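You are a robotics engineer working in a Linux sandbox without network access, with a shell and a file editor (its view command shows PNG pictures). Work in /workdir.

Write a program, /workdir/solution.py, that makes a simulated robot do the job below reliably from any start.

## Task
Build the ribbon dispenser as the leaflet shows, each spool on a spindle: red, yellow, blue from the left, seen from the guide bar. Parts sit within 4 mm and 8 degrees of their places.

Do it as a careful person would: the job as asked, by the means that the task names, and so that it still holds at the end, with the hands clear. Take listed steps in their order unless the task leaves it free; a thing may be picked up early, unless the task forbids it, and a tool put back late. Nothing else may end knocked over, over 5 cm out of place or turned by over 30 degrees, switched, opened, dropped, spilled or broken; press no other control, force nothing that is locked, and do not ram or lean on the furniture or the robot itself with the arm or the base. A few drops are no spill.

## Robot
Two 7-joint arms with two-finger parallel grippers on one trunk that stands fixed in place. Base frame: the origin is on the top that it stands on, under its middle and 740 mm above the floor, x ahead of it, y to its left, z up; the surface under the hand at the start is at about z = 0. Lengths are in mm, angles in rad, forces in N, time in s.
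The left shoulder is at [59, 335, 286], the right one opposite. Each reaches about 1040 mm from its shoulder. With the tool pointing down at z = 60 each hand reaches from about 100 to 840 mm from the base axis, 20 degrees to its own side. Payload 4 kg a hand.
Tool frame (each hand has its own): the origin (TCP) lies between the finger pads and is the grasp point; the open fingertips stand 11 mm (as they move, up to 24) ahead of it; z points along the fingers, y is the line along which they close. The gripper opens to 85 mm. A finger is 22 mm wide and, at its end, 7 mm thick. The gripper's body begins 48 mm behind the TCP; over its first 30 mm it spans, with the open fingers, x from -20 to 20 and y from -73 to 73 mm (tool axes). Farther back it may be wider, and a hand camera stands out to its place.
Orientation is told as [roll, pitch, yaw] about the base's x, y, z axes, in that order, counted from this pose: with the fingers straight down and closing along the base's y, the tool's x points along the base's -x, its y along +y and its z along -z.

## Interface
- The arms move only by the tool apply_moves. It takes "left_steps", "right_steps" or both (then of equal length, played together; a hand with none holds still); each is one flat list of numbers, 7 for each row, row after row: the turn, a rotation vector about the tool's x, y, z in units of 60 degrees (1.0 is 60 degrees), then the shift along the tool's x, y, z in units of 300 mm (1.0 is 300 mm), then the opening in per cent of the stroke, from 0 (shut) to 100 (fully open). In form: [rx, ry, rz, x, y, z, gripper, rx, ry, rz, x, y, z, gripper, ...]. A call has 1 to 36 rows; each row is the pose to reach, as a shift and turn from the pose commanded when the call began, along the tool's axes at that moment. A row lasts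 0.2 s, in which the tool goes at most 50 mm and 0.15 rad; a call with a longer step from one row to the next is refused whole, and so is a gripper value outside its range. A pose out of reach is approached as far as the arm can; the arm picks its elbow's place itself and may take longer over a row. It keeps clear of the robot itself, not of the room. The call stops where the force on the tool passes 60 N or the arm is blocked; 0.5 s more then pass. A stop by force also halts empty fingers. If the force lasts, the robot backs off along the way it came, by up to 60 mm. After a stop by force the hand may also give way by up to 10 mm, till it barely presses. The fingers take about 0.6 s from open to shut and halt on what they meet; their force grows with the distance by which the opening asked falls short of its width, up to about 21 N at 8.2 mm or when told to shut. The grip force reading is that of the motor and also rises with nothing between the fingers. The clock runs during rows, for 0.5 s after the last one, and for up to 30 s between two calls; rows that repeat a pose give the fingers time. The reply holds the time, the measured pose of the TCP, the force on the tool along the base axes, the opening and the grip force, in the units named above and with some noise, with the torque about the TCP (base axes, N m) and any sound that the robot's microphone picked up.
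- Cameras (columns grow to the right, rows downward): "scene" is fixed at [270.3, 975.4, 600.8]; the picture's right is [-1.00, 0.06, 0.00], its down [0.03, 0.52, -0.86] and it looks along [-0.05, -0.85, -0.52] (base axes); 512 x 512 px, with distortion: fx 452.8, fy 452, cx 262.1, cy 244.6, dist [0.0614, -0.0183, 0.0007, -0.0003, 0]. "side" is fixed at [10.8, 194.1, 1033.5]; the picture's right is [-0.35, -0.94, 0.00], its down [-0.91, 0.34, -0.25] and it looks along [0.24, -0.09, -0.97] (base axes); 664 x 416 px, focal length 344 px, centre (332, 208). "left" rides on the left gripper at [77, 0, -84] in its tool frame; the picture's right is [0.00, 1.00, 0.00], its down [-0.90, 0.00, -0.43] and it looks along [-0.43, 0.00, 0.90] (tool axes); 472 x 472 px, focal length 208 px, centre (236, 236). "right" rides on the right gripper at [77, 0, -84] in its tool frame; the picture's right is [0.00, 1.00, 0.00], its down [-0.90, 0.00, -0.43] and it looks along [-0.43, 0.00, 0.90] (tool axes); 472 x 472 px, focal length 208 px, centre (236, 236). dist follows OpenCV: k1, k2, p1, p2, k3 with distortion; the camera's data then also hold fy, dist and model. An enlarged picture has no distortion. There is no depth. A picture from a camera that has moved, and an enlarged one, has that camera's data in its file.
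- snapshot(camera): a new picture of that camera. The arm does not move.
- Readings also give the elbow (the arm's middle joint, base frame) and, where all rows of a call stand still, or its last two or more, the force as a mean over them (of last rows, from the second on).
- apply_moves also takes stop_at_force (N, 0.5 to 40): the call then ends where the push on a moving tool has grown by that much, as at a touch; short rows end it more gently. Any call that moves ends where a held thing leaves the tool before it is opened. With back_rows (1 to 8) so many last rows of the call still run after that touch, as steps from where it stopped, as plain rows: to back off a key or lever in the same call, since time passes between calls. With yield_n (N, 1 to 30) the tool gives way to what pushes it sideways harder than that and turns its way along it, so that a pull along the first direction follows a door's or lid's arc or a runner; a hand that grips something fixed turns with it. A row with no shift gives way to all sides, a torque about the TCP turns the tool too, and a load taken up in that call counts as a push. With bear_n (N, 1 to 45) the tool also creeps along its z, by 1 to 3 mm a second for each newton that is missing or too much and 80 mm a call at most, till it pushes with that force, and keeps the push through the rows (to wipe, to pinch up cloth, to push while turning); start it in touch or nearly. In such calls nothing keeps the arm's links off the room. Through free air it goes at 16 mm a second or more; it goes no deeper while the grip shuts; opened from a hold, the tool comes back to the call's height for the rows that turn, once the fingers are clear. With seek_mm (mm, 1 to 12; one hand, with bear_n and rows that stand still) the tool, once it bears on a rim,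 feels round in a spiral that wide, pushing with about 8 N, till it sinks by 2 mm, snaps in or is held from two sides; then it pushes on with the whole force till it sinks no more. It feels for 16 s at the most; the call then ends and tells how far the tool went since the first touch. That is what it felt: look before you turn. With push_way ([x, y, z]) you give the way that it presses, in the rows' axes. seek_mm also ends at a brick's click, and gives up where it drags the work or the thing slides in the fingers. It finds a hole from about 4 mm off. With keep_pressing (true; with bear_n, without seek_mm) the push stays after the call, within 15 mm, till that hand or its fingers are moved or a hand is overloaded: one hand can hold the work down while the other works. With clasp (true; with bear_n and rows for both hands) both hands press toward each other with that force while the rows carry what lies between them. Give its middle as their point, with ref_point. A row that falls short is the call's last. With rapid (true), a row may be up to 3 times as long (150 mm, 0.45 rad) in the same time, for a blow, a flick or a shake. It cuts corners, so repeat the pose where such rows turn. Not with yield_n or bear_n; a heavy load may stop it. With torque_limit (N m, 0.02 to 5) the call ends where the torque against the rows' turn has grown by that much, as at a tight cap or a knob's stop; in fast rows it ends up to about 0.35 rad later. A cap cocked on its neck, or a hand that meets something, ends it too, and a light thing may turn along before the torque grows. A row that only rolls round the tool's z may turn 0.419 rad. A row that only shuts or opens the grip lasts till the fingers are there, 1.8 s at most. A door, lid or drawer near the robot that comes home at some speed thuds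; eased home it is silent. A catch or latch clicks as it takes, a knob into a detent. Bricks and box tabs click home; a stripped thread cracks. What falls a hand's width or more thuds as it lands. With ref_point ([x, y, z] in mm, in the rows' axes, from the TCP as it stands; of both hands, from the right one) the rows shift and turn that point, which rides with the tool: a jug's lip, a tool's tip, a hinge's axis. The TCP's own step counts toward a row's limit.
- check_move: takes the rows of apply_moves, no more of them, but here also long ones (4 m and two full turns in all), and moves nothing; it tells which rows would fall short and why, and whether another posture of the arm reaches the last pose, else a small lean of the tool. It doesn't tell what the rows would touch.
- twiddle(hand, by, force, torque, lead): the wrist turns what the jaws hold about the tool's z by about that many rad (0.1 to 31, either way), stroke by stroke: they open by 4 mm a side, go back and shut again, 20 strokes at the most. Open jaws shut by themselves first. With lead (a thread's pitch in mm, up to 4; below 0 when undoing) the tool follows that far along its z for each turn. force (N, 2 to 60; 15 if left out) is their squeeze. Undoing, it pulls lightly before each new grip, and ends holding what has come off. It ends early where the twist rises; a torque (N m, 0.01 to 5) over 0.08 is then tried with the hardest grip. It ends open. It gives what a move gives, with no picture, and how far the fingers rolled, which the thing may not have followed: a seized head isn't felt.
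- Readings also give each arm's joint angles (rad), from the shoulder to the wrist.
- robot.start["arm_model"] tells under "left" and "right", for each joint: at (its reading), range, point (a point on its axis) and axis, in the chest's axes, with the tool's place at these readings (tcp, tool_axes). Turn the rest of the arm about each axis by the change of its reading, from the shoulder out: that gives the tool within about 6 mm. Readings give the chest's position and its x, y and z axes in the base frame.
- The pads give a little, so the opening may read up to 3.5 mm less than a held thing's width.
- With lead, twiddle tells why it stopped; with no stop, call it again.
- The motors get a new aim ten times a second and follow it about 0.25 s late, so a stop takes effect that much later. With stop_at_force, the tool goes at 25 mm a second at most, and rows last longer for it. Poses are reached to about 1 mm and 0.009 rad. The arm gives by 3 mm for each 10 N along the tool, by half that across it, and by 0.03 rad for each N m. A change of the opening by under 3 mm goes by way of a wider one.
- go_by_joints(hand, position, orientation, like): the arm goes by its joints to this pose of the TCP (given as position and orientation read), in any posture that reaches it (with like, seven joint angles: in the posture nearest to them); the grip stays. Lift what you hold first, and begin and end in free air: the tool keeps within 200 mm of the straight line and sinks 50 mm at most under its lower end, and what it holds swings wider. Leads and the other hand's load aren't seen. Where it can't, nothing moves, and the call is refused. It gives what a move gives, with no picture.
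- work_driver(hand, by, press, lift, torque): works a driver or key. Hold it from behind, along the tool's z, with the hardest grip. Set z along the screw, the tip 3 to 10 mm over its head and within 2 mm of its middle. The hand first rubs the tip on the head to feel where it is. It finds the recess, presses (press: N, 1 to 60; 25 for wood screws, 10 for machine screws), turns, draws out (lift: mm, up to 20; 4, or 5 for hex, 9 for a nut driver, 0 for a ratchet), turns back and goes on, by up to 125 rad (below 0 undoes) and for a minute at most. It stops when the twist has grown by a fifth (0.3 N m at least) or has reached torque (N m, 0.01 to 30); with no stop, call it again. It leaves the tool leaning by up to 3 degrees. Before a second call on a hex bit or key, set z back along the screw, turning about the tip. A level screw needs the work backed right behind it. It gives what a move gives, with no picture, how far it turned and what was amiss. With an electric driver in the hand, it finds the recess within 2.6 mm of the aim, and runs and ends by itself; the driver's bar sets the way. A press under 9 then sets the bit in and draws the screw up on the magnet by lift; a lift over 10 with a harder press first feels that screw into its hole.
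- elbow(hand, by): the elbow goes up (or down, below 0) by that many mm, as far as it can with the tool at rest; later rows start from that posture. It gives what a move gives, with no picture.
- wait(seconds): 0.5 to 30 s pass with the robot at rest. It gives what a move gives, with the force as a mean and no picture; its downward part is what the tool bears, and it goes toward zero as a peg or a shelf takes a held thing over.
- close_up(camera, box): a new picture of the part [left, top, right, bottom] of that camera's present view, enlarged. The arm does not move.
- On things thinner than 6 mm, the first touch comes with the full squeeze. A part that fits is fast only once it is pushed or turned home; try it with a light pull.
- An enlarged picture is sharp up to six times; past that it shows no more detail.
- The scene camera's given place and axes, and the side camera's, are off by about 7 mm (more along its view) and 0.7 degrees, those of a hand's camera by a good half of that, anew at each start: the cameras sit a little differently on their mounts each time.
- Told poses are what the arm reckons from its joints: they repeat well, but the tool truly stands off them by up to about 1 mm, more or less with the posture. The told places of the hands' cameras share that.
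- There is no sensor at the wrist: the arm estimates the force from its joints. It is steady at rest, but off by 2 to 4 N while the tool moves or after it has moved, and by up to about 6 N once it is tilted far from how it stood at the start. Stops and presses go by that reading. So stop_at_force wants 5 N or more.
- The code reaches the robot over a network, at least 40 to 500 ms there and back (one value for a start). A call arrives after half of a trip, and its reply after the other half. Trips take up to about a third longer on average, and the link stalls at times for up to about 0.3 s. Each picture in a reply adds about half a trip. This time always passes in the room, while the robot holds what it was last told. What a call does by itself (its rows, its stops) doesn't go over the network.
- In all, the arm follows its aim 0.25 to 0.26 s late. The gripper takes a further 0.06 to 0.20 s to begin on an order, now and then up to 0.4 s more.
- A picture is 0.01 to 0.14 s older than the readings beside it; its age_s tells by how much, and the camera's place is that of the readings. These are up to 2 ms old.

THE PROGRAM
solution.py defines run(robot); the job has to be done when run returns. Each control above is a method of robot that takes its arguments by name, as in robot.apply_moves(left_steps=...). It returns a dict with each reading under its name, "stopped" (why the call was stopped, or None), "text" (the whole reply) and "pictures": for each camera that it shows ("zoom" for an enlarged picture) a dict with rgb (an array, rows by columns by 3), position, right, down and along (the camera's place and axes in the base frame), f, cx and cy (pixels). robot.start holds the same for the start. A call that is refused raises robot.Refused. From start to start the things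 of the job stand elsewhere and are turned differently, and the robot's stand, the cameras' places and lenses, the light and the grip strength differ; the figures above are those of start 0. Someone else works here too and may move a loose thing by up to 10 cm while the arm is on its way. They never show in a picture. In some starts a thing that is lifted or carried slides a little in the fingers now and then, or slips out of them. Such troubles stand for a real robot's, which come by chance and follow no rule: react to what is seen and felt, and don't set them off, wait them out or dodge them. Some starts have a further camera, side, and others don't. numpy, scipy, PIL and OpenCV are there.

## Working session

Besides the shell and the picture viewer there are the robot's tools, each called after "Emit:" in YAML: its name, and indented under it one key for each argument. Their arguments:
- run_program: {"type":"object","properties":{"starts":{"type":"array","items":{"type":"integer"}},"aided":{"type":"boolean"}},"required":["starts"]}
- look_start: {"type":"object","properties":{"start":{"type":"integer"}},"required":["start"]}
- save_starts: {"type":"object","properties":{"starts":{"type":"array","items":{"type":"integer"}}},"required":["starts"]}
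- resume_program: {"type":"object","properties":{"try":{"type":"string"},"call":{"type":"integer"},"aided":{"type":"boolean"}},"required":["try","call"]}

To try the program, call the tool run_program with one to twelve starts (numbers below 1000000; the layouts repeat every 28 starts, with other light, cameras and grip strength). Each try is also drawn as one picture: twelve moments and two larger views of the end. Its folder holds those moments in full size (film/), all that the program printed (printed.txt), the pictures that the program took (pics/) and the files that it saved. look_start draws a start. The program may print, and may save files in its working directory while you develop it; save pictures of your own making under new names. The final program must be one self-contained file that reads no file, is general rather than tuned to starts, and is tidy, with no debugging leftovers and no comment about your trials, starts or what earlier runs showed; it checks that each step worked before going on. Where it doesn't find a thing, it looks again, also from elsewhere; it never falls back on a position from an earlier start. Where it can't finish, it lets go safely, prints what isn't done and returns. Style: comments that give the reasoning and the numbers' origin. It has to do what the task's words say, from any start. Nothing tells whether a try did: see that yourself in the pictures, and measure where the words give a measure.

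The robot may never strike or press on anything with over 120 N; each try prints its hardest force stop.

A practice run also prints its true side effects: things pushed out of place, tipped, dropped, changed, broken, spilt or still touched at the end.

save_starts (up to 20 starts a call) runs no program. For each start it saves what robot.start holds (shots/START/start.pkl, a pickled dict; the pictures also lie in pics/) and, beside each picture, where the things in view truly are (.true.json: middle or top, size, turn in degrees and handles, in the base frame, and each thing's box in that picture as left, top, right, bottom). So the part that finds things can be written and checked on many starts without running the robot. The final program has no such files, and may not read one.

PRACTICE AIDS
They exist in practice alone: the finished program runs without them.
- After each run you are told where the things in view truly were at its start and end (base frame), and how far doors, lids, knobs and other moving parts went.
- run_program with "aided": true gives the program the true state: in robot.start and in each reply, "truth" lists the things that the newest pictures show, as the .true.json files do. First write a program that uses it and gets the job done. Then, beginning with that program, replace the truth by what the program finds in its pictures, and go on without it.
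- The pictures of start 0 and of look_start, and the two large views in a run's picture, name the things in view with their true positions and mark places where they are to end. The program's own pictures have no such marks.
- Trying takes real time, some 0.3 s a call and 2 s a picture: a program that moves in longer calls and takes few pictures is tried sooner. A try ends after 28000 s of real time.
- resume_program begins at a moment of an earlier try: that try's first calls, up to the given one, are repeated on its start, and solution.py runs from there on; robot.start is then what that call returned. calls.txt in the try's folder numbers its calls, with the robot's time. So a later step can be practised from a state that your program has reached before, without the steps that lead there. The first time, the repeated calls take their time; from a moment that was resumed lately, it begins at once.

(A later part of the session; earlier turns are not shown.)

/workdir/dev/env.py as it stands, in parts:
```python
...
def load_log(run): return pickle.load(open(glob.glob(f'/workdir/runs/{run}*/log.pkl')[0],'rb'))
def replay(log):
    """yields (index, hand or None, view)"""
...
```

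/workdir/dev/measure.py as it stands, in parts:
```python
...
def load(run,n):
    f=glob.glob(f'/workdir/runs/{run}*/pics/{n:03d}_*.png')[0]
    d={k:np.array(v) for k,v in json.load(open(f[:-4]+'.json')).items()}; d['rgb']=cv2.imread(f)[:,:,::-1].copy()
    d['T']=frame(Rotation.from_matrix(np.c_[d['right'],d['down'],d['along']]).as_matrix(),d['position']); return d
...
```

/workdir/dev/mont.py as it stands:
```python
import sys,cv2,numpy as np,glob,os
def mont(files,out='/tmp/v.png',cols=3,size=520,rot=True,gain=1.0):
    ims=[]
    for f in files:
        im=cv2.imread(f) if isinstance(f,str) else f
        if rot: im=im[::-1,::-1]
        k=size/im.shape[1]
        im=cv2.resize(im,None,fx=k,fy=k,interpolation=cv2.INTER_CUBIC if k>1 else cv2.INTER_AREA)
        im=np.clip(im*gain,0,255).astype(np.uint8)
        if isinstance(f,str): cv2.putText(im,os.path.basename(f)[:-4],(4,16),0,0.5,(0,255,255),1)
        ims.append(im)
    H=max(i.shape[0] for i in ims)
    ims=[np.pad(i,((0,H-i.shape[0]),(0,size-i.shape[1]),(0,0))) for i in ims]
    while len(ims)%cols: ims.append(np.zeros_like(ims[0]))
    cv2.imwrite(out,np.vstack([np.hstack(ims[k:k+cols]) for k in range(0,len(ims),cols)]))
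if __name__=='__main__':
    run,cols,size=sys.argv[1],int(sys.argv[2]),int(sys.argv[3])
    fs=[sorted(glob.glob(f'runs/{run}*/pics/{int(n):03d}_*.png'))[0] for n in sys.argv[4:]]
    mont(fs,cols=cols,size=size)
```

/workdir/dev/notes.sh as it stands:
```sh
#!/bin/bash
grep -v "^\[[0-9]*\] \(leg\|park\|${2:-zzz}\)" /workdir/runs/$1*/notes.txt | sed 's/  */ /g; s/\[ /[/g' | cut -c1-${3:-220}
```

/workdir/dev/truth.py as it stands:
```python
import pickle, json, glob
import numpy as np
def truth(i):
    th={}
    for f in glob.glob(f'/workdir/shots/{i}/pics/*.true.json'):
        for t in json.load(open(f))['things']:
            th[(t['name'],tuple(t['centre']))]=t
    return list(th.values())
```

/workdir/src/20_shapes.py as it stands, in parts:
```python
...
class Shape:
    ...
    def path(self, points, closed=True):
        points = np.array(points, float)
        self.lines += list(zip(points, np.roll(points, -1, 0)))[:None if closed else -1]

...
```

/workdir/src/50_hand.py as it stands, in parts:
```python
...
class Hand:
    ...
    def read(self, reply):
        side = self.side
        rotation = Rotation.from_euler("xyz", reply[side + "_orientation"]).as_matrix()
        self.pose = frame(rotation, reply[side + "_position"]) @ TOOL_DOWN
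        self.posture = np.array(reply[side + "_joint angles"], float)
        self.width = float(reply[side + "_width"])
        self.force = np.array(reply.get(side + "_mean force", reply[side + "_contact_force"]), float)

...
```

Emit:
run_program:
  starts: [0,6,13,29,63,92]

```text
start 0: the program ran to its end; ended at 511 s after 327 calls; force stops 0; side effects: none; picture: runs/014_start0/film.png
truly, at the start (base frame, mm): dispenser base middle [359.0, 312.0, 11.0], turned -42.0 degrees; dispenser cheek middle [216.0, 195.0, 37.0], turned -146.0 degrees; dispenser cheek middle [123.0, 62.0, 37.0], turned 58.0 degrees; dispenser cheek middle [87.0, 186.0, 37.0], turned -104.0 degrees; dispenser cheek middle [84.0, -106.0, 37.0], turned -103.0 degrees; spool spindle middle [235.0, -71.0, 20.0], turned 135.0 degrees; red ribbon spool middle [525.0, 353.0, 38.0], turned 132.0 degrees; spool spindle middle [266.0, -102.0, 20.0], turned -44.0 degrees; yellow ribbon spool middle [584.0, 288.0, 38.0], turned 132.0 degrees; spool spindle middle [299.0, -134.0, 20.0], turned 136.0 degrees; blue ribbon spool middle [465.0, 417.0, 38.0], turned 132.0 degrees; guide bar middle [356.0, 78.0, 10.0], turned 74.0 degrees; leaflet middle [556.0, 25.0, 133.0], turned -131.0 degrees; spindle rest middle [267.0, -102.0, 10.0], turned -135.0 degrees; spool rest middle [523.0, 354.0, 8.0], turned -138.0 degrees
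truly, at the end (base frame, mm): dispenser base middle [359.0, 312.0, 11.0], turned -42.0 degrees; dispenser cheek middle [412.0, 264.0, 47.0], turned 138.0 degrees; dispenser cheek middle [306.0, 361.0, 47.0], turned 138.0 degrees; dispenser cheek middle [377.0, 295.0, 47.0], turned 138.0 degrees; dispenser cheek middle [341.0, 328.0, 47.0], turned 137.0 degrees; spool spindle middle [386.0, 270.0, 68.0], turned 48.0 degrees; red ribbon spool middle [386.0, 271.0, 67.0], turned 48.0 degrees; spool spindle middle [351.0, 302.0, 68.0], turned 48.0 degrees; yellow ribbon spool middle [351.0, 302.0, 67.0], turned 48.0 degrees; spool spindle middle [316.0, 335.0, 68.0], turned -133.0 degrees; blue ribbon spool middle [316.0, 335.0, 67.0], turned -133.0 degrees; guide bar middle [381.0, 334.0, 52.0], turned -42.0 degrees; spool rest middle [523.0, 354.0, 8.0], turned -138.0 degrees; leaflet middle [556.0, 25.0, 133.0], turned -131.0 degrees
Not finished: the bar does not sit in its place.
real s 682 cpu 67

start 6: the program ran to its end; ended at 602 s after 322 calls; force stops 0; side effects: none; picture: runs/014_start6/film.png
truly, at the start (base frame, mm): dispenser base middle [415.0, 25.0, 11.0], turned 2.0 degrees; dispenser cheek middle [239.0, -6.0, 37.0], turned 169.0 degrees; dispenser cheek middle [227.0, 125.0, 37.0], turned -26.0 degrees; dispenser cheek middle [111.0, 160.0, 37.0], turned 157.0 degrees; dispenser cheek middle [-8.0, 170.0, 37.0], turned 162.0 degrees; spool spindle middle [172.0, -74.0, 20.0], turned 59.0 degrees; red ribbon spool middle [610.0, 18.0, 38.0], turned 96.0 degrees; spool spindle middle [150.0, -112.0, 20.0], turned -119.0 degrees; yellow ribbon spool middle [619.0, -70.0, 38.0], turned 96.0 degrees; spool spindle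 middle [126.0, -152.0, 20.0], turned 60.0 degrees; blue ribbon spool middle [602.0, 105.0, 38.0], turned 96.0 degrees; guide bar middle [382.0, -157.0, 10.0], turned -155.0 degrees; leaflet middle [435.0, -330.0, 133.0], turned 176.0 degrees; spool rest middle [610.0, 20.0, 8.0], turned -174.0 degrees; spindle rest middle [149.0, -113.0, 10.0], turned 149.0 degrees
truly, at the end (base frame, mm): dispenser base middle [415.0, 25.0, 11.0], turned 2.0 degrees; dispenser cheek middle [343.0, 22.0, 47.0], turned 2.0 degrees; dispenser cheek middle [391.0, 24.0, 47.0], turned 2.0 degrees; dispenser cheek middle [439.0, 25.0, 47.0], turned 2.0 degrees; dispenser cheek middle [487.0, 27.0, 47.0], turned 2.0 degrees; spool spindle middle [366.0, 34.0, 68.0], turned -88.0 degrees; red ribbon spool middle [367.0, 34.0, 67.0], turned 92.0 degrees; spool spindle middle [414.0, 37.0, 68.0], turned 91.0 degrees; yellow ribbon spool middle [415.0, 37.0, 67.0], turned 91.0 degrees; spool spindle middle [463.0, 39.0, 68.0], turned -88.0 degrees; blue ribbon spool middle [463.0, 39.0, 67.0], turned -87.0 degrees; guide bar middle [417.0, -6.0, 52.0], turned 2.0 degrees; spool rest middle [610.0, 19.0, 8.0], turned -174.0 degrees; leaflet middle [435.0, -330.0, 133.0], turned 176.0 degrees; spindle rest middle [149.0, -113.0, 10.0], turned 150.0 degrees
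Not finished: the bar does not sit in its place.
real s 693 cpu 57

start 13: the program ran to its end; ended at 118 s after 52 calls; force stops 0; side effects: rd cheek is still touched; picture: runs/014_start13/film.png
truly, at the start (base frame, mm): dispenser base middle [263.0, 144.0, 11.0], turned 92.0 degrees; dispenser cheek middle [297.0, -14.0, 37.0], turned -80.0 degrees; dispenser cheek middle [245.0, -87.0, 37.0], turned 100.0 degrees; dispenser cheek middle [148.0, -156.0, 37.0], turned -106.0 degrees; dispenser cheek middle [375.0, -149.0, 37.0], turned -71.0 degrees; spool spindle middle [445.0, -85.0, 20.0], turned -148.0 degrees; red ribbon spool middle [347.0, 388.0, 38.0], turned -159.0 degrees; spool spindle middle [482.0, -62.0, 20.0], turned 33.0 degrees; yellow ribbon spool middle [429.0, 420.0, 38.0], turned -159.0 degrees; spool spindle middle [521.0, -37.0, 20.0], turned -147.0 degrees; blue ribbon spool middle [265.0, 356.0, 38.0], turned -159.0 degrees; guide bar middle [402.0, 97.0, 10.0], turned 72.0 degrees; spindle rest middle [483.0, -62.0, 10.0], turned -58.0 degrees; spool rest middle [345.0, 387.0, 8.0], turned -69.0 degrees; leaflet middle [604.0, 218.0, 133.0], turned -92.0 degrees; ribbon carton middle [660.0, 600.0, 40.0], turned -87.0 degrees
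truly, at the end (base frame, mm): dispenser base middle [263.0, 144.0, 11.0], turned 92.0 degrees; dispenser cheek middle [266.0, 72.0, 193.0], turned 93.0 degrees; dispenser cheek middle [245.0, -87.0, 37.0], turned 100.0 degrees; dispenser cheek middle [148.0, -156.0, 37.0], turned -106.0 degrees; dispenser cheek middle [375.0, -149.0, 37.0], turned -71.0 degrees; spool spindle middle [445.0, -85.0, 20.0], turned -148.0 degrees; red ribbon spool middle [347.0, 388.0, 38.0], turned -159.0 degrees; spool spindle middle [482.0, -62.0, 20.0], turned 33.0 degrees; yellow ribbon spool middle [429.0, 420.0, 38.0], turned -159.0 degrees; spool spindle middle [521.0, -37.0, 20.0], turned -147.0 degrees; blue ribbon spool middle [265.0, 356.0, 38.0], turned -159.0 degrees; guide bar middle [402.0, 97.0, 10.0], turned 72.0 degrees; spindle rest middle [483.0, -62.0, 10.0], turned -58.0 degrees; leaflet middle [604.0, 218.0, 133.0], turned -92.0 degrees; spool rest middle [345.0, 387.0, 8.0], turned -69.0 degrees
Not finished: the cheek does not sit in the fingers as it should.
real s 196 cpu 38

start 29: the program ran to its end; ended at 456 s after 307 calls; force stops 0; side effects: none; picture: runs/014_start29/film.png
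truly, at the start (base frame, mm): dispenser base middle [256.0, 277.0, 11.0], turned 116.0 degrees; dispenser cheek middle [124.0, 48.0, 37.0], turned -96.0 degrees; dispenser cheek middle [96.0, -51.0, 37.0], turned 66.0 degrees; dispenser cheek middle [248.0, -74.0, 37.0], turned -88.0 degrees; dispenser cheek middle [138.0, -119.0, 37.0], turned -111.0 degrees; spool spindle middle [345.0, -62.0, 20.0], turned -165.0 degrees; red ribbon spool middle [304.0, 474.0, 38.0], turned -175.0 degrees; spool spindle middle [387.0, -50.0, 20.0], turned 16.0 degrees; yellow ribbon spool middle [392.0, 482.0, 38.0], turned -175.0 degrees; spool spindle middle [432.0, -39.0, 20.0], turned -164.0 degrees; blue ribbon spool middle [216.0, 467.0, 38.0], turned -175.0 degrees; guide bar middle [424.0, 282.0, 10.0], turned -92.0 degrees; ribbon carton middle [610.0, 650.0, 40.0], turned -87.0 degrees; spool rest middle [302.0, 474.0, 8.0], turned -85.0 degrees; spindle rest middle [388.0, -50.0, 10.0], turned -75.0 degrees; leaflet middle [578.0, 255.0, 133.0], turned -91.0 degrees
truly, at the end (base frame, mm): dispenser base middle [256.0, 277.0, 11.0], turned 116.0 degrees; dispenser cheek middle [245.0, 298.0, 47.0], turned -64.0 degrees; dispenser cheek middle [287.0, 212.0, 47.0], turned -64.0 degrees; dispenser cheek middle [224.0, 341.0, 47.0], turned -64.0 degrees; dispenser cheek middle [266.0, 255.0, 47.0], turned -64.0 degrees; spool spindle middle [287.0, 239.0, 68.0], turned 26.0 degrees; red ribbon spool middle [245.0, 325.0, 67.0], turned -154.0 degrees; spool spindle middle [266.0, 282.0, 68.0], turned 26.0 degrees; yellow ribbon spool middle [266.0, 282.0, 67.0], turned -154.0 degrees; spool spindle middle [245.0, 324.0, 68.0], turned -153.0 degrees; blue ribbon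 spool middle [287.0, 239.0, 67.0], turned 26.0 degrees; guide bar middle [424.0, 282.0, 10.0], turned -92.0 degrees; leaflet middle [578.0, 255.0, 133.0], turned -91.0 degrees; spool rest middle [302.0, 474.0, 8.0], turned -85.0 degrees; spindle rest middle [388.0, -50.0, 10.0], turned -75.0 degrees
Not finished: no hand can bring the bar to its place.
real s 655 cpu 102

start 63: the program ran to its end; ended at 536 s after 312 calls; force stops 0; side effects: none; picture: runs/014_start63/film.png
truly, at the start (base frame, mm): dispenser base middle [254.0, -6.0, 11.0], turned 56.0 degrees; dispenser cheek middle [128.0, -212.0, 37.0], turned -100.0 degrees; dispenser cheek middle [141.0, -160.0, 37.0], turned 69.0 degrees; dispenser cheek middle [215.0, -289.0, 37.0], turned -110.0 degrees; dispenser cheek middle [367.0, -414.0, 37.0], turned -117.0 degrees; spool spindle middle [337.0, -250.0, 20.0], turned 160.0 degrees; red ribbon spool middle [239.0, 228.0, 38.0], turned -157.0 degrees; spool spindle middle [378.0, -265.0, 20.0], turned -19.0 degrees; yellow ribbon spool middle [320.0, 262.0, 38.0], turned -157.0 degrees; spool spindle middle [422.0, -281.0, 20.0], turned 161.0 degrees; blue ribbon spool middle [158.0, 194.0, 38.0], turned -157.0 degrees; guide bar middle [417.0, -121.0, 10.0], turned -104.0 degrees; leaflet middle [626.0, -14.0, 133.0], turned -93.0 degrees; spindle rest middle [379.0, -265.0, 10.0], turned -110.0 degrees; bow carton middle [660.0, -480.0, 55.0], turned -98.0 degrees; spool rest middle [237.0, 227.0, 8.0], turned -67.0 degrees
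truly, at the end (base frame, mm): dispenser base middle [254.0, -6.0, 11.0], turned 56.0 degrees; dispenser cheek middle [213.0, -66.0, 47.0], turned -124.0 degrees; dispenser cheek middle [240.0, -26.0, 47.0], turned -124.0 degrees; dispenser cheek middle [294.0, 53.0, 47.0], turned -124.0 degrees; dispenser cheek middle [267.0, 13.0, 47.0], turned -124.0 degrees; spool spindle middle [237.0, -53.0, 68.0], turned 146.0 degrees; red ribbon spool middle [290.0, 27.0, 67.0], turned -35.0 degrees; spool spindle middle [263.0, -14.0, 68.0], turned 146.0 degrees; yellow ribbon spool middle [263.0, -14.0, 67.0], turned 145.0 degrees; spool spindle middle [290.0, 27.0, 68.0], turned -35.0 degrees; blue ribbon spool middle [237.0, -53.0, 67.0], turned -34.0 degrees; guide bar middle [410.0, -119.0, 10.0], turned -107.0 degrees; spindle rest middle [379.0, -265.0, 10.0], turned -110.0 degrees; leaflet middle [626.0, -14.0, 133.0], turned -93.0 degrees; spool rest middle [237.0, 227.0, 8.0], turned -67.0 degrees
Not finished: lifting the bar: stopped in row 5 (right hand): the held thing left the tool; the commanded pose is now the measured one.
real s 640 cpu 54

start 92: the program ran to its end; ended at 276 s after 142 calls; force stops 0; side effects: none; picture: runs/014_start92/film.png
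truly, at the start (base frame, mm): dispenser base middle [333.0, 64.0, 11.0], turned 111.0 degrees; dispenser cheek middle [189.0, 135.0, 37.0], turned 163.0 degrees; dispenser cheek middle [104.0, 150.0, 37.0], turned 21.0 degrees; dispenser cheek middle [193.0, 28.0, 37.0], turned -143.0 degrees; dispenser cheek middle [34.0, 179.0, 37.0], turned 161.0 degrees; spool spindle middle [171.0, -95.0, 20.0], turned 70.0 degrees; red ribbon spool middle [607.0, 32.0, 38.0], turned 120.0 degrees; spool spindle middle [156.0, -136.0, 20.0], turned -109.0 degrees; yellow ribbon spool middle [651.0, -44.0, 38.0], turned 120.0 degrees; spool spindle middle [140.0, -180.0, 20.0], turned 71.0 degrees; blue ribbon spool middle [564.0, 109.0, 38.0], turned 120.0 degrees; guide bar middle [325.0, -134.0, 10.0], turned 166.0 degrees; leaflet middle [460.0, -316.0, 133.0], turned 175.0 degrees; spool rest middle [606.0, 34.0, 8.0], turned -150.0 degrees; ribbon carton middle [800.0, -360.0, 40.0], turned -177.0 degrees
truly, at the end (base frame, mm): dispenser base middle [333.0, 64.0, 11.0], turned 111.0 degrees; dispenser cheek middle [342.0, 41.0, 47.0], turned 111.0 degrees; dispenser cheek middle [325.0, 86.0, 47.0], turned 110.0 degrees; dispenser cheek middle [359.0, -3.0, 47.0], turned 111.0 degrees; dispenser cheek middle [308.0, 132.0, 47.0], turned 111.0 degrees; spool spindle middle [517.0, 76.0, 6.0], turned 161.0 degrees; red ribbon spool middle [607.0, 32.0, 38.0], turned 120.0 degrees; spool spindle middle [156.0, -136.0, 20.0], turned -109.0 degrees; yellow ribbon spool middle [651.0, -44.0, 38.0], turned 120.0 degrees; spool spindle middle [140.0, -180.0, 20.0], turned 70.0 degrees; blue ribbon spool middle [564.0, 109.0, 38.0], turned 120.0 degrees; guide bar middle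 [325.0, -134.0, 10.0], turned 166.0 degrees; spool rest middle [606.0, 34.0, 8.0], turned -150.0 degrees; leaflet middle [460.0, -316.0, 133.0], turned 175.0 degrees; spindle rest middle [156.0, -137.0, 10.0], turned 160.0 degrees
Not finished: the right arm did not get through (stopped (right hand): the held thing left the tool; the commanded pose is now the measured one).
real s 389 cpu 51
```

```bash
cd /workdir; for s in 0 6 29 63; do echo == $s; grep "thread\|push\|stick\|seated\|lower\|seek" runs/014_start$s/notes.txt | sed 's/  */ /g; s/\[ /[/g' | cut -c1-130 | tail -n +9; done; for s in 0 13 63 92; do echo == $s;  bash dev/notes.sh 014_start$s | tail -12; done
```

```text
== 0
[155] thread None True 30.63 -0.12 [30.63 -0.36 -0.19] [-1.79 -1.28 -0.61]
[157] thread None True 21.88 0.42 [21.88 -0.12 -0.53] [-1.18 -0.07 -0.69]
[159] thread None True 12.85 0.36 [12.85 -0.09 -0.33] [-1.22 -0.46 -0.36]
[165] stick 0.97 119 0 -0.68 0.05
[165] push 0.38 -0.68 [-0.97 -0.46 -0.6 ]
[184] stick 0.97 131 0 -0.72 0.12
[186] lower None [0.16 0.43 -0.63] [0.7 1.7 1. ]
[191] seated red spool 0.85 400 [-0.42 -0.09 -0.04 -5.87 -6.41 1.26]
[211] thread None True 31.1 0.34 [31.1 0.05 0.09] [0.8 1.14 -1.26]
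[213] thread None True 21.97 1.06 [21.97 -0.07 -0.93] [0.31 0.12 0.05]
[215] thread None True 11.99 0.9 [11.99 -0.16 -0.17] [0.17 2.05 -0.43]
[221] stick 0.95 119 0 -1.19 0.06
[221] push 0.81 -1.19 [0.12 1.61 -1.47]
[240] stick 0.95 133 0 -1.25 0.12
[242] lower None [0.35 0.1 -1. ] [-2.1 1.1 1.6]
[247] seated yellow spool 0.88 345 [0.42 -0.74 -0.34 2.15 2.36 -4.68]
[266] thread None True 31.72 0.05 [-31.73 -0.08 -0.04] [-2.59 0.84 -0.49]
[268] thread None True 22.66 0.25 [-22.66 0.17 -0.49] [-2.75 0.56 -0.16]
[270] thread None True 13.73 0.45 [-13.73 0.09 -0.7 ] [-1.65 0.45 -0.6 ]
[276] stick 0.91 118 0 0.81 0.06
[276] push 0.51 0.81 [-2.27 -0.46 -0.46]
[295] stick 0.94 131 0 -0.86 0.12
[297] lower None [-0.11 -0.04 -0.42] [-0.3 1.2 1.7]
[302] seated blue spool 0.85 405 [0.52 -0.06 -0.04 5.01 5.48 -3.21]
[320] lower None [0.03 0.38 -0.53] [-1.6 -1.2 -1.3]
[325] seated bar 0.99 214 [0.48 -0.8 -4.08 -10.28 -42.06 7.62]
== 6
[149] thread None True 30.46 -0.2 [-30.46 -0.14 0.03] [-1.43 1.2 0.29]
[151] thread None True 21.25 0.03 [-21.25 -0.23 -0.08] [-1.41 2.27 0.75]
[153] thread None True 12.34 -0. [-12.34 0.08 -0.14] [-2.13 0.61 0.27]
[159] stick 0.97 118 0 -0.14 0.06
[159] push -0.18 -0.14 [-1.2 1.69 0.87]
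[178] stick 0.95 130 0 0.16 0.12
[180] lower None [-0.33 -0.03 -0.65] [0.8 -0.3 3.5]
[185] seated red spool 0.83 270 [0.24 -0.25 0.11 0.15 -4.77 -0.12]
[204] thread None True 30.16 0.45 [30.16 0.04 -0.65] [0.89 1.59 -0.65]
[206] thread None True 20.18 -0.09 [20.18 0.01 -1.08] [0.7 0.57 0.02]
[208] thread None True 12.32 0.29 [12.33 0.01 -1.14] [0.12 1.13 0.96]
[214] stick 0. 0 0 0. 5.
[214] push 0.91 None [-0.29 0.73 -0.14]
[233] stick 0.96 129 0 0.08 0.13
[235] lower None [0.38 0.1 -0.6 ] [-0.5 0.2 3.1]
[240] seated yellow spool 0.89 338 [0.69 -0.15 -0.26 0.12 -3.71 1.29]
[261] thread None True 30.42 0.27 [-30.42 0.48 -0.67] [-1. -0.61 1.28]
[263] thread None True 20.98 0.06 [-20.98 0.08 -0.69] [-1.07 0.43 0.95]
[265] thread None True 12.6 0.22 [-12.59 0.27 -0.19] [-0.26 -1.93 1.03]
[271] stick 0.93 121 0 0.23 0.07
[271] push 0.33 0.23 [-0.25 -0.21 0.58]
[290] stick 0.94 129 0 -0.37 0.13
[292] lower None [-0.01 0.14 -0.24] [0.3 -0.7 2.5]
[297] seated blue spool 0.88 274 [-0.47 0.39 0.64 -0.07 0.85 0.13]
[315] lower None [-0.17 1.02 -1.41] [0.5 0.9 1.3]
[320] seated bar 0.87 251 [0.33 0.08 0.41 -27.34 83.24 7.66]
== 29
[153] thread None True 30.18 -0.28 [-30.18 0.23 -0.25] [-0.91 0.01 0.89]
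[155] thread None True 22.04 0.97 [-22.04 -0.27 -0.58] [-1.23 1.07 0.11]
[157] thread None True 15.75 3.5 [-15.75 -0.34 -0.48] [-0.58 0.67 -0.41]
[159] thread None True 13.02 4.74 [-13.02 0.18 -0.42] [-1.17 1.33 0.57]
[165] stick 0.96 118 0 0.44 0.06
[165] push 4.77 0.44 [-2.05 1.92 0.86]
[184] stick 0.95 130 0 -0.15 0.12
[186] lower None [-0.02 -0.13 -0.42] [-1.8 0.8 1.3]
[191] seated red spool 0.87 370 [-0.24 -0.28 -0.48 2.48 1.29 3.38]
[211] thread None True 30.68 0.17 [30.68 0.08 -0.21] [-0.66 0.51 -0.07]
[213] thread None True 22.49 1.38 [22.49 0.38 -0.58] [-0.84 2.38 -0.5 ]
[215] thread None True 15.22 3.55 [15.22 -0.07 -0.55] [-0.76 0.53 0.52]
[217] thread None True 13.32 4.47 [13.32 0.12 -0.56] [-0.66 -0.17 0.59]
[223] stick 0.92 117 0 -0.52 0.06
[223] push 4.59 -0.52 [-1.1 1.06 -0.33]
[242] stick 0.95 131 0 -0.44 0.12
[244] lower None [0.2 0.12 -0.34] [-2.4 -0.5 1.7]
[249] seated yellow spool 0.93 318 [-0.32 -0.21 -0.42 -4.28 -2.26 -1.25]
[269] thread None True 30.48 -0.45 [30.48 0.29 -0.35] [-0.72 1.11 -0.82]
[271] thread None True 21.36 -0.11 [21.36 0.49 -0.63] [-0.64 0.85 -0.19]
[273] thread None True 12.89 0.08 [12.9 -0.07 -0.81] [-0.99 1.46 0.77]
[279] stick 0.93 122 0 -0.5 0.06
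[279] push -0.24 -0.5 [-0.53 0.42 -0.45]
[298] stick 0.95 134 0 -0.57 0.12
[300] lower None [0.4 -0.07 -0.68] [-1.9 -0.8 0.6]
[305] seated blue spool 0.82 404 [-0.44 0.12 -0.26 -2.47 -1.23 0.44]
== 63
[155] thread None True 31.67 0.63 [31.67 -0.13 -0.25] [2.4 0.96 -0.65]
[157] thread None True 22.46 0.77 [22.46 -0.33 -0.46] [1.57 0.42 -1.37]
[159] thread None True 13.2 0.86 [13.2 -0.01 -0.53] [2.42 1.42 -2.99]
[165] stick 0.89 114 0 -0.35 0.05
[165] push 0.73 -0.35 [0.67 -0.84 -0.77]
[184] stick 0.94 128 0 -0.46 0.12
[186] lower None [-0.16 -0.51 -0.46] [1.4 2.7 -0.9]
[191] seated red spool 0.85 400 [-0.09 0.43 -0.24 6.52 -4.55 3.35]
[210] thread None True 30.76 -0.22 [30.76 -0.25 -0.17] [0.39 -1.29 -1.68]
[212] thread None True 21.33 -0.09 [21.33 0.01 -0.57] [1.85 -1.28 -1.28]
[214] thread None True 12.61 0.76 [12.61 0.07 -0.51] [1.38 -1.18 -1.16]
[220] stick 0.95 116 0 -0.86 0.05
[220] push 0.52 -0.86 [0.46 0.18 -1.65]
[239] stick 0.94 129 0 -0.48 0.12
[241] lower None [0.24 0.02 -0.67] [2.4 0.4 -0.4]
[246] seated yellow spool 0.81 345 [0.14 -0.55 0.15 4.44 -2.89 -2.11]
[265] thread None True 31.29 0.17 [-31.29 -0.22 0.01] [2.94 -0.06 -0.69]
[267] thread None True 22.29 0.28 [-22.29 0.05 -0.53] [2.67 -0.89 -1.11]
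[269] thread None True 12.94 0.09 [-12.94 0.04 -0.16] [0.24 -0.24 -0.18]
[275] stick 0.95 114 0 0.21 0.05
[275] push 0.29 0.21 [1.38 -1.02 -0.52]
[294] stick 0.92 130 0 -0.21 0.12
[296] lower None [-0.36 0.07 -0.2 ] [0.7 -0.4 -1.2]
[301] seated blue spool 0.78 274 [0.66 0.63 0.43 7.68 -5.28 3.22]
== 0
[307] measure bar 0.98 412 [-0.2 0.72 -0.09 0.28 3.31 0.92]
[309] width 7.9 [0.05 0.24 -0.34 0. 0. 0. ]
[314] load free bar 0.96 250 [0.75 0.08 0.21 -1.36 -8.53 0.27]
[314] load bar 0.96 250 [0.75 0.08 0.21 -1.36 -8.53 0.27] [0.07 0.05 0.34 3.78 4.8 1.03]
[315] measure base 0.9 660 [0.24 0.23 0.32 -1.06 -0.9 -0.76]
[317] load free bar 0.89 248 [0.02 -0.18 2.59 -7.03 -33.68 -4.98]
[317] load bar 0.93 245 [-0.07 -0. 0.03 -0. 0.75 -0.16] [0.04 0.04 0.13 1.36 1.49 0.49]
[318] measure base 0.94 451 [0.79 -0.43 -0.13 -1.52 -0.45 -0.21]
[320] lower None [0.03 0.38 -0.53] [-1.6 -1.2 -1.3]
[325] measure base 0.87 800 [-0.77 -0.18 -0.18 -1.2 1.19 -3.51]
[325] seated bar 0.99 214 [0.48 -0.8 -4.08 -10.28 -42.06 7.62]
[325] END the bar does not sit in its place
== 13
[38] find white [245.45 -87.14 0.22 100.6 ] [(1.15, 0.94, 961), (1.13, 0.94, 594), (0.97, 0.88, 191)]
[38] find white [375.42 -149.02 0.26 -70.86] [(1.13, 0.94, 594), (0.98, 0.89, 185), (1.01, 0.53, 595)]
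[38] find white [148.33 -156.47 0.11 -105.54] [(0.98, 0.89, 185), (0.85, 0.58, 205), (0.64, 0.18, 121)]
[38] front 1.64
[38] front 1.64
[38] take cheek right 0. 0.06 0.
[41] measure cheek 0.83 436 [-0.54 -0.17 0.04 -0.79 -1.24 3.76]
[43] measure cheek 0.86 414 [-0.13 0.14 -0.12 -0.15 -0.7 -0.3 ]
[45] width 14. [0.07 -0.2 -0.14 -0. 0. -0. ]
[50] load free cheek 0.44 332 [0.92 0.12 1.28 -12.63 33.28 -2.25]
[50] load cheek 0.44 332 [0.92 0.12 1.28 -12.63 33.28 -2.25] [0.26 0.23 0.16 3.34 4.65 3.96]
[50] END the cheek does not sit in the fingers as it should
== 63
[292] load free blue spool 0.95 711 [0.02 0.01 -0.02 0.01 0.11 0.24]
[292] load blue spool 0.95 711 [0.02 0.01 -0.01 -0. 0.12 0.04] [0.02 0.03 0.03 0.59 0.55 0.44]
[293] measure base 0.9 927 [-0.14 -0.11 -0.1 0.82 0.51 -0.22]
[294] stick 0.92 130 0 -0.21 0.12
[296] lower None [-0.36 0.07 -0.2 ] [0.7 -0.4 -1.2]
[301] measure base 0.9 1094 [0.03 0.02 0.25 -0.27 0.3 1. ]
[301] seated blue spool 0.78 274 [0.66 0.63 0.43 7.68 -5.28 3.22]
[301] take bar right 0.31 0.92 8.04
[304] measure bar 0.99 403 [0.52 0.1 -0.13 -0.02 0.34 0.26]
[306] measure bar 0.97 317 [0.07 -0.14 0.18 -0.3 1. -0.09]
[308] width 8. [-0.26 0.18 0.22 -0. 0. -0. ]
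[310] END lifting the bar: stopped in row 5 (right hand): the held thing left the tool; the commanded pose is now the measured one
== 92
[120] measure base 0.95 1052 [-0.02 -0.44 0.38 1.42 -0.36 -0.82]
[122] load free cheek 0.86 310 [-0.06 -0.01 0.05 -0.52 -0.35 0.73]
[122] load cheek 0.86 310 [-0.05 -0.02 0.03 -0.12 -0.39 0.12] [0.08 0.04 0.07 0.67 1.37 0.44]
[123] measure base 0.9 786 [0.1 0.15 -0.06 1.8 -1.88 -0.61]
[125] lower None [0.19 -0.19 -0.01] [-0.1 1. 2.5]
[130] measure base 0.94 1116 [-0.22 0.36 -0.17 -0.68 1.47 1.05]
[130] seated cheek 0.92 202 [0.14 -0.12 0.59 -1.08 -1.72 -3.13]
[130] take spindle right 0.01 0.16 0.
[133] measure spindle 0.87 264 [-0.67 -0.66 1.1 -0.55 -1.49 4.4 ]
[135] measure spindle 0.84 302 [0.47 0.12 -0.31 -0.55 -1.48 -2.32]
[137] width 12. [-0.14 -0.71 0.3 0. -0. 0. ]
[140] END the right arm did not get through (stopped (right hand): the held thing left the tool; the commanded pose is now the measured one)
```

View /workdir/runs/014_start0/film.png

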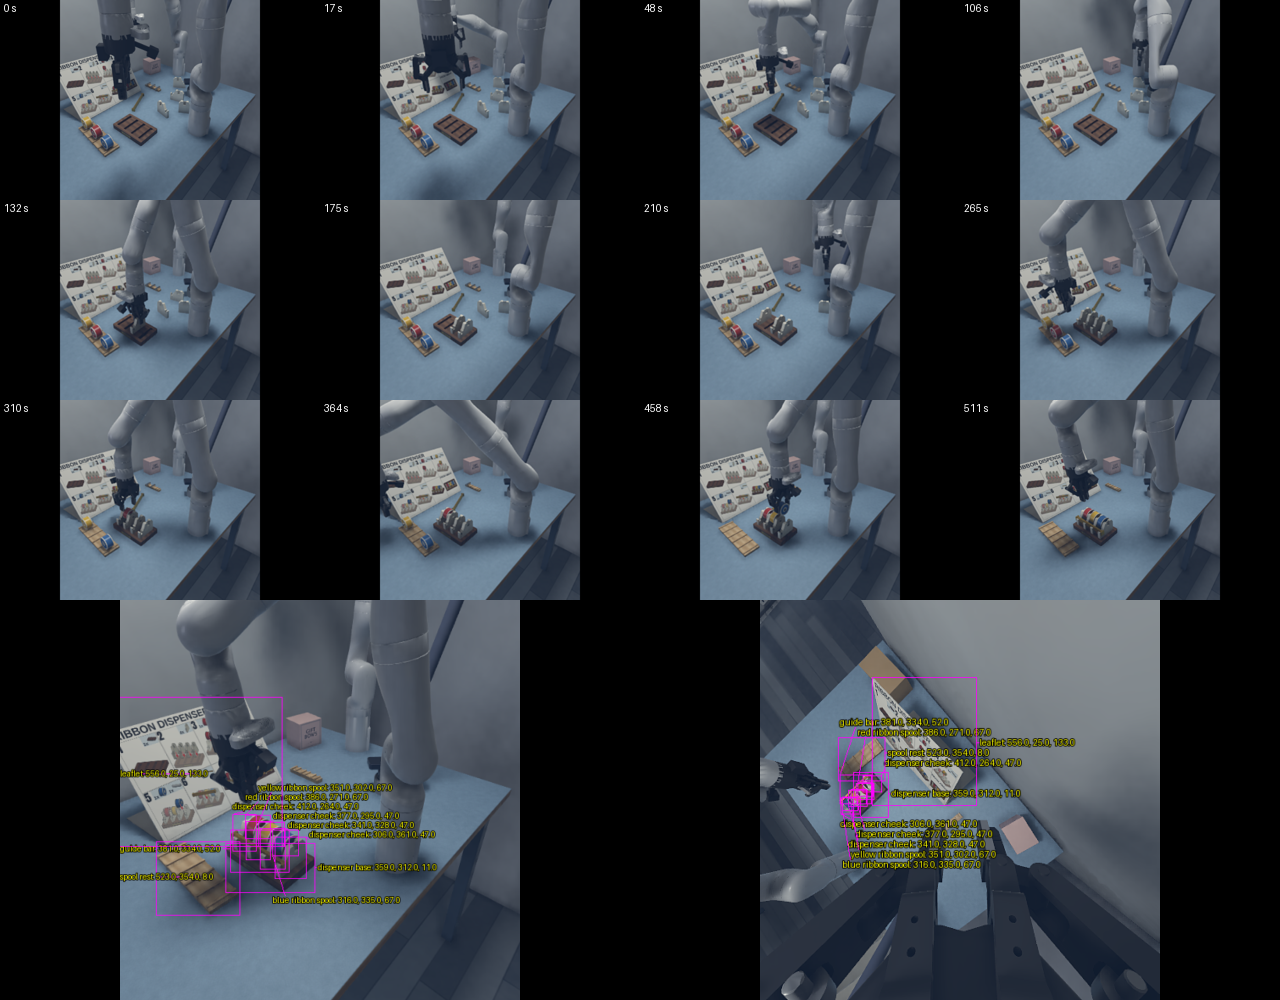

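```bash
cd /workdir; cat > /tmp/show.py <<'E'
exec(open('/workdir/dev/env.py').read())
import sys
ims=[]
for a in sys.argv[1:]:
    run,idx=a.split(':'); idx=list(map(int,idx.split(',')))
    log=load_log(run); H,views=replay(log)
    for v in views:
        if v.index+1 in idx and v.side in H:
            im=cv2.resize(np.ascontiguousarray(v.rgb[:,:,::-1]),(500,500),interpolation=cv2.INTER_CUBIC); cv2.putText(im,f'{run} {v.index+1}',(5,18),0,0.55,(0,255,255),1); ims.append(im)
while len(ims)%3 and len(ims)>3: ims.append(np.zeros_like(ims[0]))
cv2.imwrite('/tmp/v.png',np.vstack([np.hstack(ims[k:k+3]) for k in range(0,len(ims),3)]))
E
python3 /tmp/show.py 014_start13:50,51 012_start13:50 014_start0:314,317,325; python3 - <<'E'
exec(open('/workdir/dev/env.py').read())
log=load_log('014_start13')
for i in range(43,50): print(i,log[i][0],log[i][2].get('right_width'),log[i][2].get('right_grasp_force'),log[i][2].get('stopped'),log[i][2].get('right_contact_force'))
for run,i in (('014_start63',309),('014_start92',139)):
    log=load_log(run); print(log[i][0]); print('\n'.join(l for l in log[i][2]['text'].split('\n') if not l.startswith(('left','chest'))))
E
```

```text
43 apply_moves 28.4 0.2 None [-0.1, 1.2, 1.8]
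44 apply_moves 14.0 35.5 None [0.1, 1.7, 3.6]
45 apply_moves 14.0 35.8 None [0.6, 0.5, -1.5]
46 apply_moves 14.0 36.0 None [0.1, 0.6, -0.6]
47 go_by_joints 14.0 35.9 None [0.9, -2.0, 0.0]
48 apply_moves 14.0 36.2 None [1.1, -1.8, 0.2]
49 close_up None None None None
apply_moves
time_s: 533.7
right_position: [417.2, -120.9, 149.7]
right_orientation: [0.014, 0.0, -1.826]
right_contact_force: [1.6, 1.5, -0.5]
right_ft_torque: [-0.18, 0.29, 0.13]
right_width: 0.0
right_grasp_force: 27.8
right_joint angles: [0.499, 0.433, -0.047, 1.864, 0.04, 0.836, 0.747]
right_elbow: [217.9, -250.1, 667.9]
right joints allow a turn about the tool's z of: [4.887, -3.316]
stopped in row 5 (right hand): the held thing left the tool; the commanded pose is now the measured one
go_by_joints
time_s: 274.4
right_position: [515.8, 2.8, 144.1]
right_orientation: [0.0, -0.004, -2.423]
right_contact_force: [1.2, 0.0, -0.2]
right_ft_torque: [-0.04, 0.27, 0.16]
right_width: 0.0
right_grasp_force: 30.2
right_joint angles: [0.628, 0.744, 0.0, 1.297, 0.002, 1.105, 0.089]
right_elbow: [292.9, -166.9, 596.2]
heard: thud
hardest press of base, trunk or arm so far: 50 N
stops so far: 2
stopped (right hand): the held thing left the tool; the commanded pose is now the measured one
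```

View /tmp/v.png

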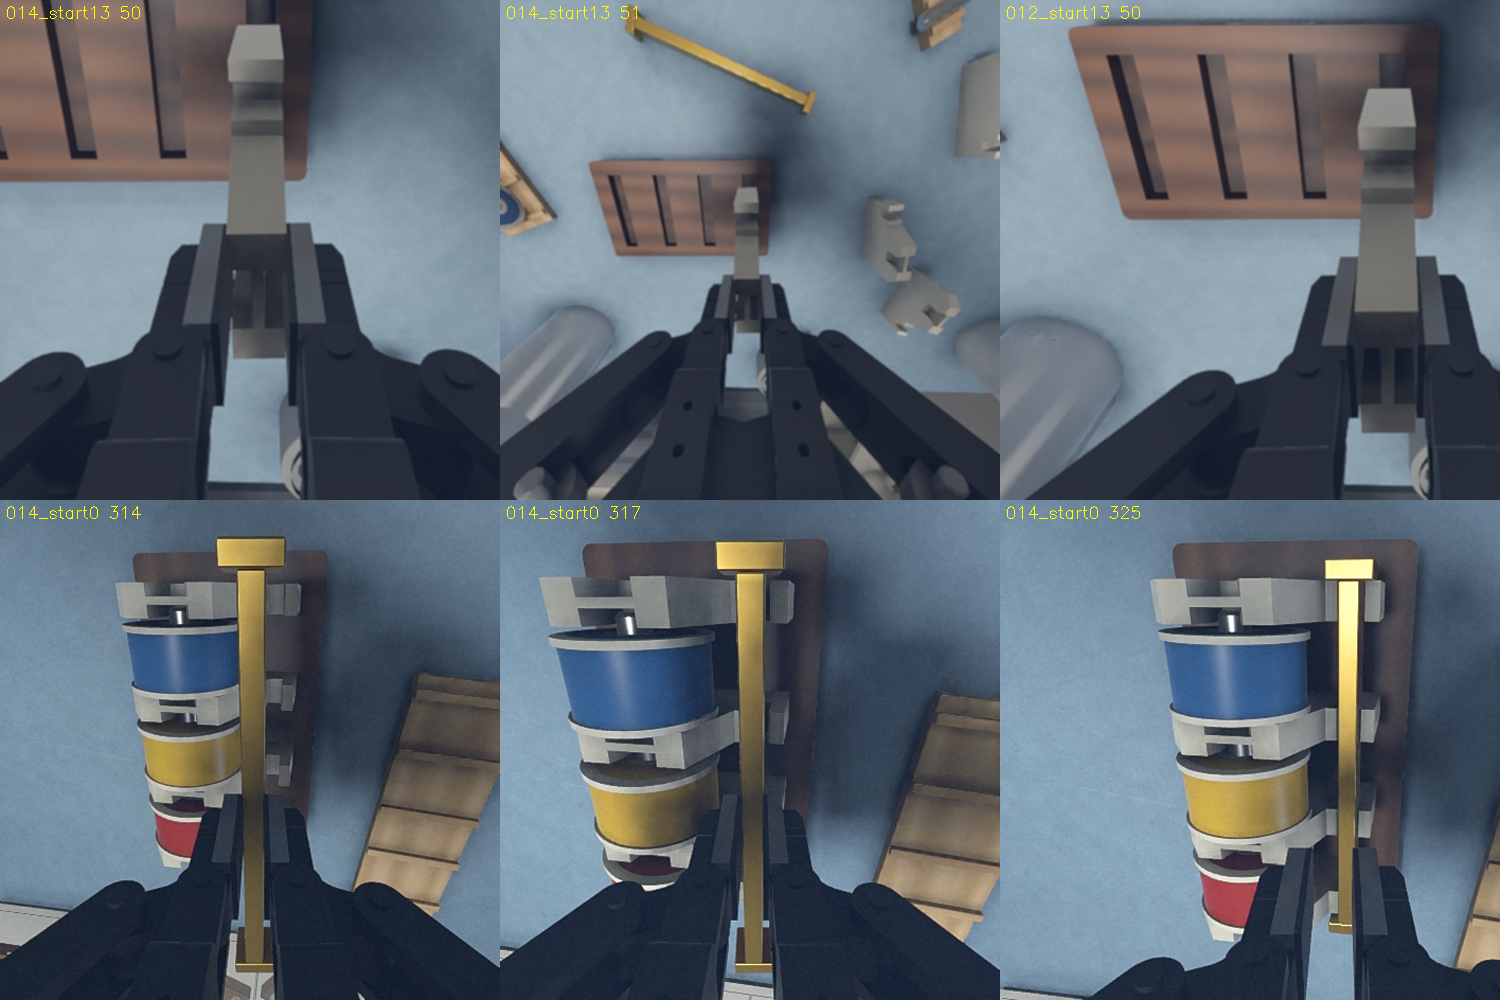

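```bash
cd /workdir; python3 - <<'E'
exec(open('/workdir/dev/env.py').read())
import re,os
for d in sorted(glob.glob('runs/01[0-4]*')+glob.glob('runs/009*')):
    if not os.path.exists(d+'/log.pkl'): continue
    log=pickle.load(open(d+'/log.pkl','rb')); last=None
    for i,(m,k,r) in enumerate(log):
        t=r.get('text','')
        ex=[l for l in t.split('\n') if l.startswith(('hardest','stops','heard','stopped'))]
        if ex and ex!=last: print(d,i,m,k.get('hand') or [a for a in k][:1],ex)
        if 'left_position' in r: last=ex
E
grep -n "leg\|take\|park" runs/014_start92/notes.txt | cut -c1-150 | head -60
```

```text
runs/012_start13 53 apply_moves ['right_steps'] ["stopped in row 4 (right hand): the force on the tool changed by as much as was asked; the commanded pose now lies on the row's line, as far along as the tool got"]
runs/012_start6 11 apply_moves ['right_steps'] ['stops so far: 1', 'stopped in row 5 (right hand): the arm was blocked (upper arm on something outside); the commanded pose is now the measured one']
runs/012_start6 13 apply_moves ['right_steps'] ['stops so far: 1']
runs/013_start6 11 apply_moves ['right_steps'] ['stops so far: 1', 'stopped in row 6 (right hand): the arm was blocked (upper arm on something outside); the commanded pose is now the measured one']
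runs/013_start6 13 apply_moves ['right_steps'] ['hardest press of base, trunk or arm so far: 32 N', 'stops so far: 1']
runs/014_start29 104 apply_moves ['left_steps'] ["stopped in row 4 (left hand): the force on the tool changed by as much as was asked; the commanded pose now lies on the row's line, as far along as the tool got"]
runs/014_start6 11 apply_moves ['right_steps'] ['stops so far: 1', 'stopped in row 5 (right hand): the arm was blocked (upper arm on something outside); the commanded pose is now the measured one']
runs/014_start6 13 apply_moves ['right_steps'] ['stops so far: 1']
runs/014_start6 101 apply_moves ['right_steps'] ['stops so far: 1', "stopped in row 4 (right hand): the force on the tool changed by as much as was asked; the commanded pose now lies on the row's line, as far along as the tool got"]
runs/014_start6 102 apply_moves ['right_steps'] ['stops so far: 1']
runs/014_start6 124 apply_moves ['right_steps'] ['stops so far: 1', "stopped in row 4 (right hand): the force on the tool changed by as much as was asked; the commanded pose now lies on the row's line, as far along as the tool got"]
runs/014_start6 125 apply_moves ['right_steps'] ['stops so far: 1']
runs/014_start63 309 apply_moves ['right_steps'] ['stopped in row 5 (right hand): the held thing left the tool; the commanded pose is now the measured one']
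runs/014_start92 9 apply_moves ['right_steps'] ['hardest press of base, trunk or arm so far: 50 N', 'stops so far: 1', 'stopped in row 5 (right hand): the arm was blocked (upper arm on something outside); the commanded pose is now the measured one']
runs/014_start92 11 apply_moves ['right_steps'] ['hardest press of base, trunk or arm so far: 50 N', 'stops so far: 2', 'stopped in row 2 (right hand): the arm was blocked (upper arm on something outside); the commanded pose is now the measured one']
runs/014_start92 13 apply_moves ['right_steps'] ['hardest press of base, trunk or arm so far: 50 N', 'stops so far: 2']
runs/014_start92 139 go_by_joints right ['heard: thud', 'hardest press of base, trunk or arm so far: 50 N', 'stops so far: 2', 'stopped (right hand): the held thing left the tool; the commanded pose is now the measured one']
runs/014_start92 141 apply_moves ['right_steps'] ['hardest press of base, trunk or arm so far: 50 N', 'stops so far: 2']
2:[15] park left -20
3:[15] park right -20
5:[16] leg right [ 0.35 -0.1   0.    0.82  0.    1.95  2.03] 0.01 None
6:[17] leg left [ 0.77  0.27  0.    1.84 -0.    1.03 -2.1 ] 0. None
9:[27] leg left [ 0.35 -0.1   0.    0.82  0.    1.95  1.86] 0.02 None
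10:[28] leg right [ 0.96  0.48 -0.    1.52  0.    1.14  2.1 ] 0.05 None
25:[37] take cheek right 0. 0.06 0.
26:[38] leg right [ 1.3   0.23 -0.    1.47  0.    1.44 -0.03] 0.07 None
27:[39] leg right [ 1.3   0.51 -0.    1.58  0.    1.04 -0.03] 0.04 None
31:[48] leg right [ 0.92  0.48 -0.    1.64  0.    1.02 -0.56] 0.01 None
41:[61] take cheek right 0.01 0.06 0.09
42:[62] leg right [ 1.2   0.32 -0.    1.91  0.    0.92  1.  ] 0. None
46:[71] leg right [ 0.83  0.43 -0.    1.72  0.    0.98 -0.47] 0. None
56:[84] take cheek right 0.37 0.03 0.2
57:[85] leg right [ 1.36  0.61 -0.43  1.47  0.27  1.12  2.55] 0.06 None
61:[94] leg right [ 1.08  0.6  -0.    1.42 -0.    1.12  2.43] 0.04 None
71:[107] take cheek right 0.51 0.02 0.27
72:[108] leg right [ 1.48  0.53 -0.    1.56  0.    1.06 -2.68] 0.03 None
76:[117] leg right [ 1.    0.54 -0.    1.54 -0.    1.07 -0.64] 0.04 None
86:[130] take spindle right 0.01 0.16 0.
87:[131] leg right [ 1.02  0.18 -0.    2.31 -0.    0.65  1.77] 0.06 None
91:[140] leg right [ 0.59  0.8  -0.    1.2   0.    1.14 -0.08] 0.16 stopped (right hand): the held thing left the tool; the commanded pose is now the 
```

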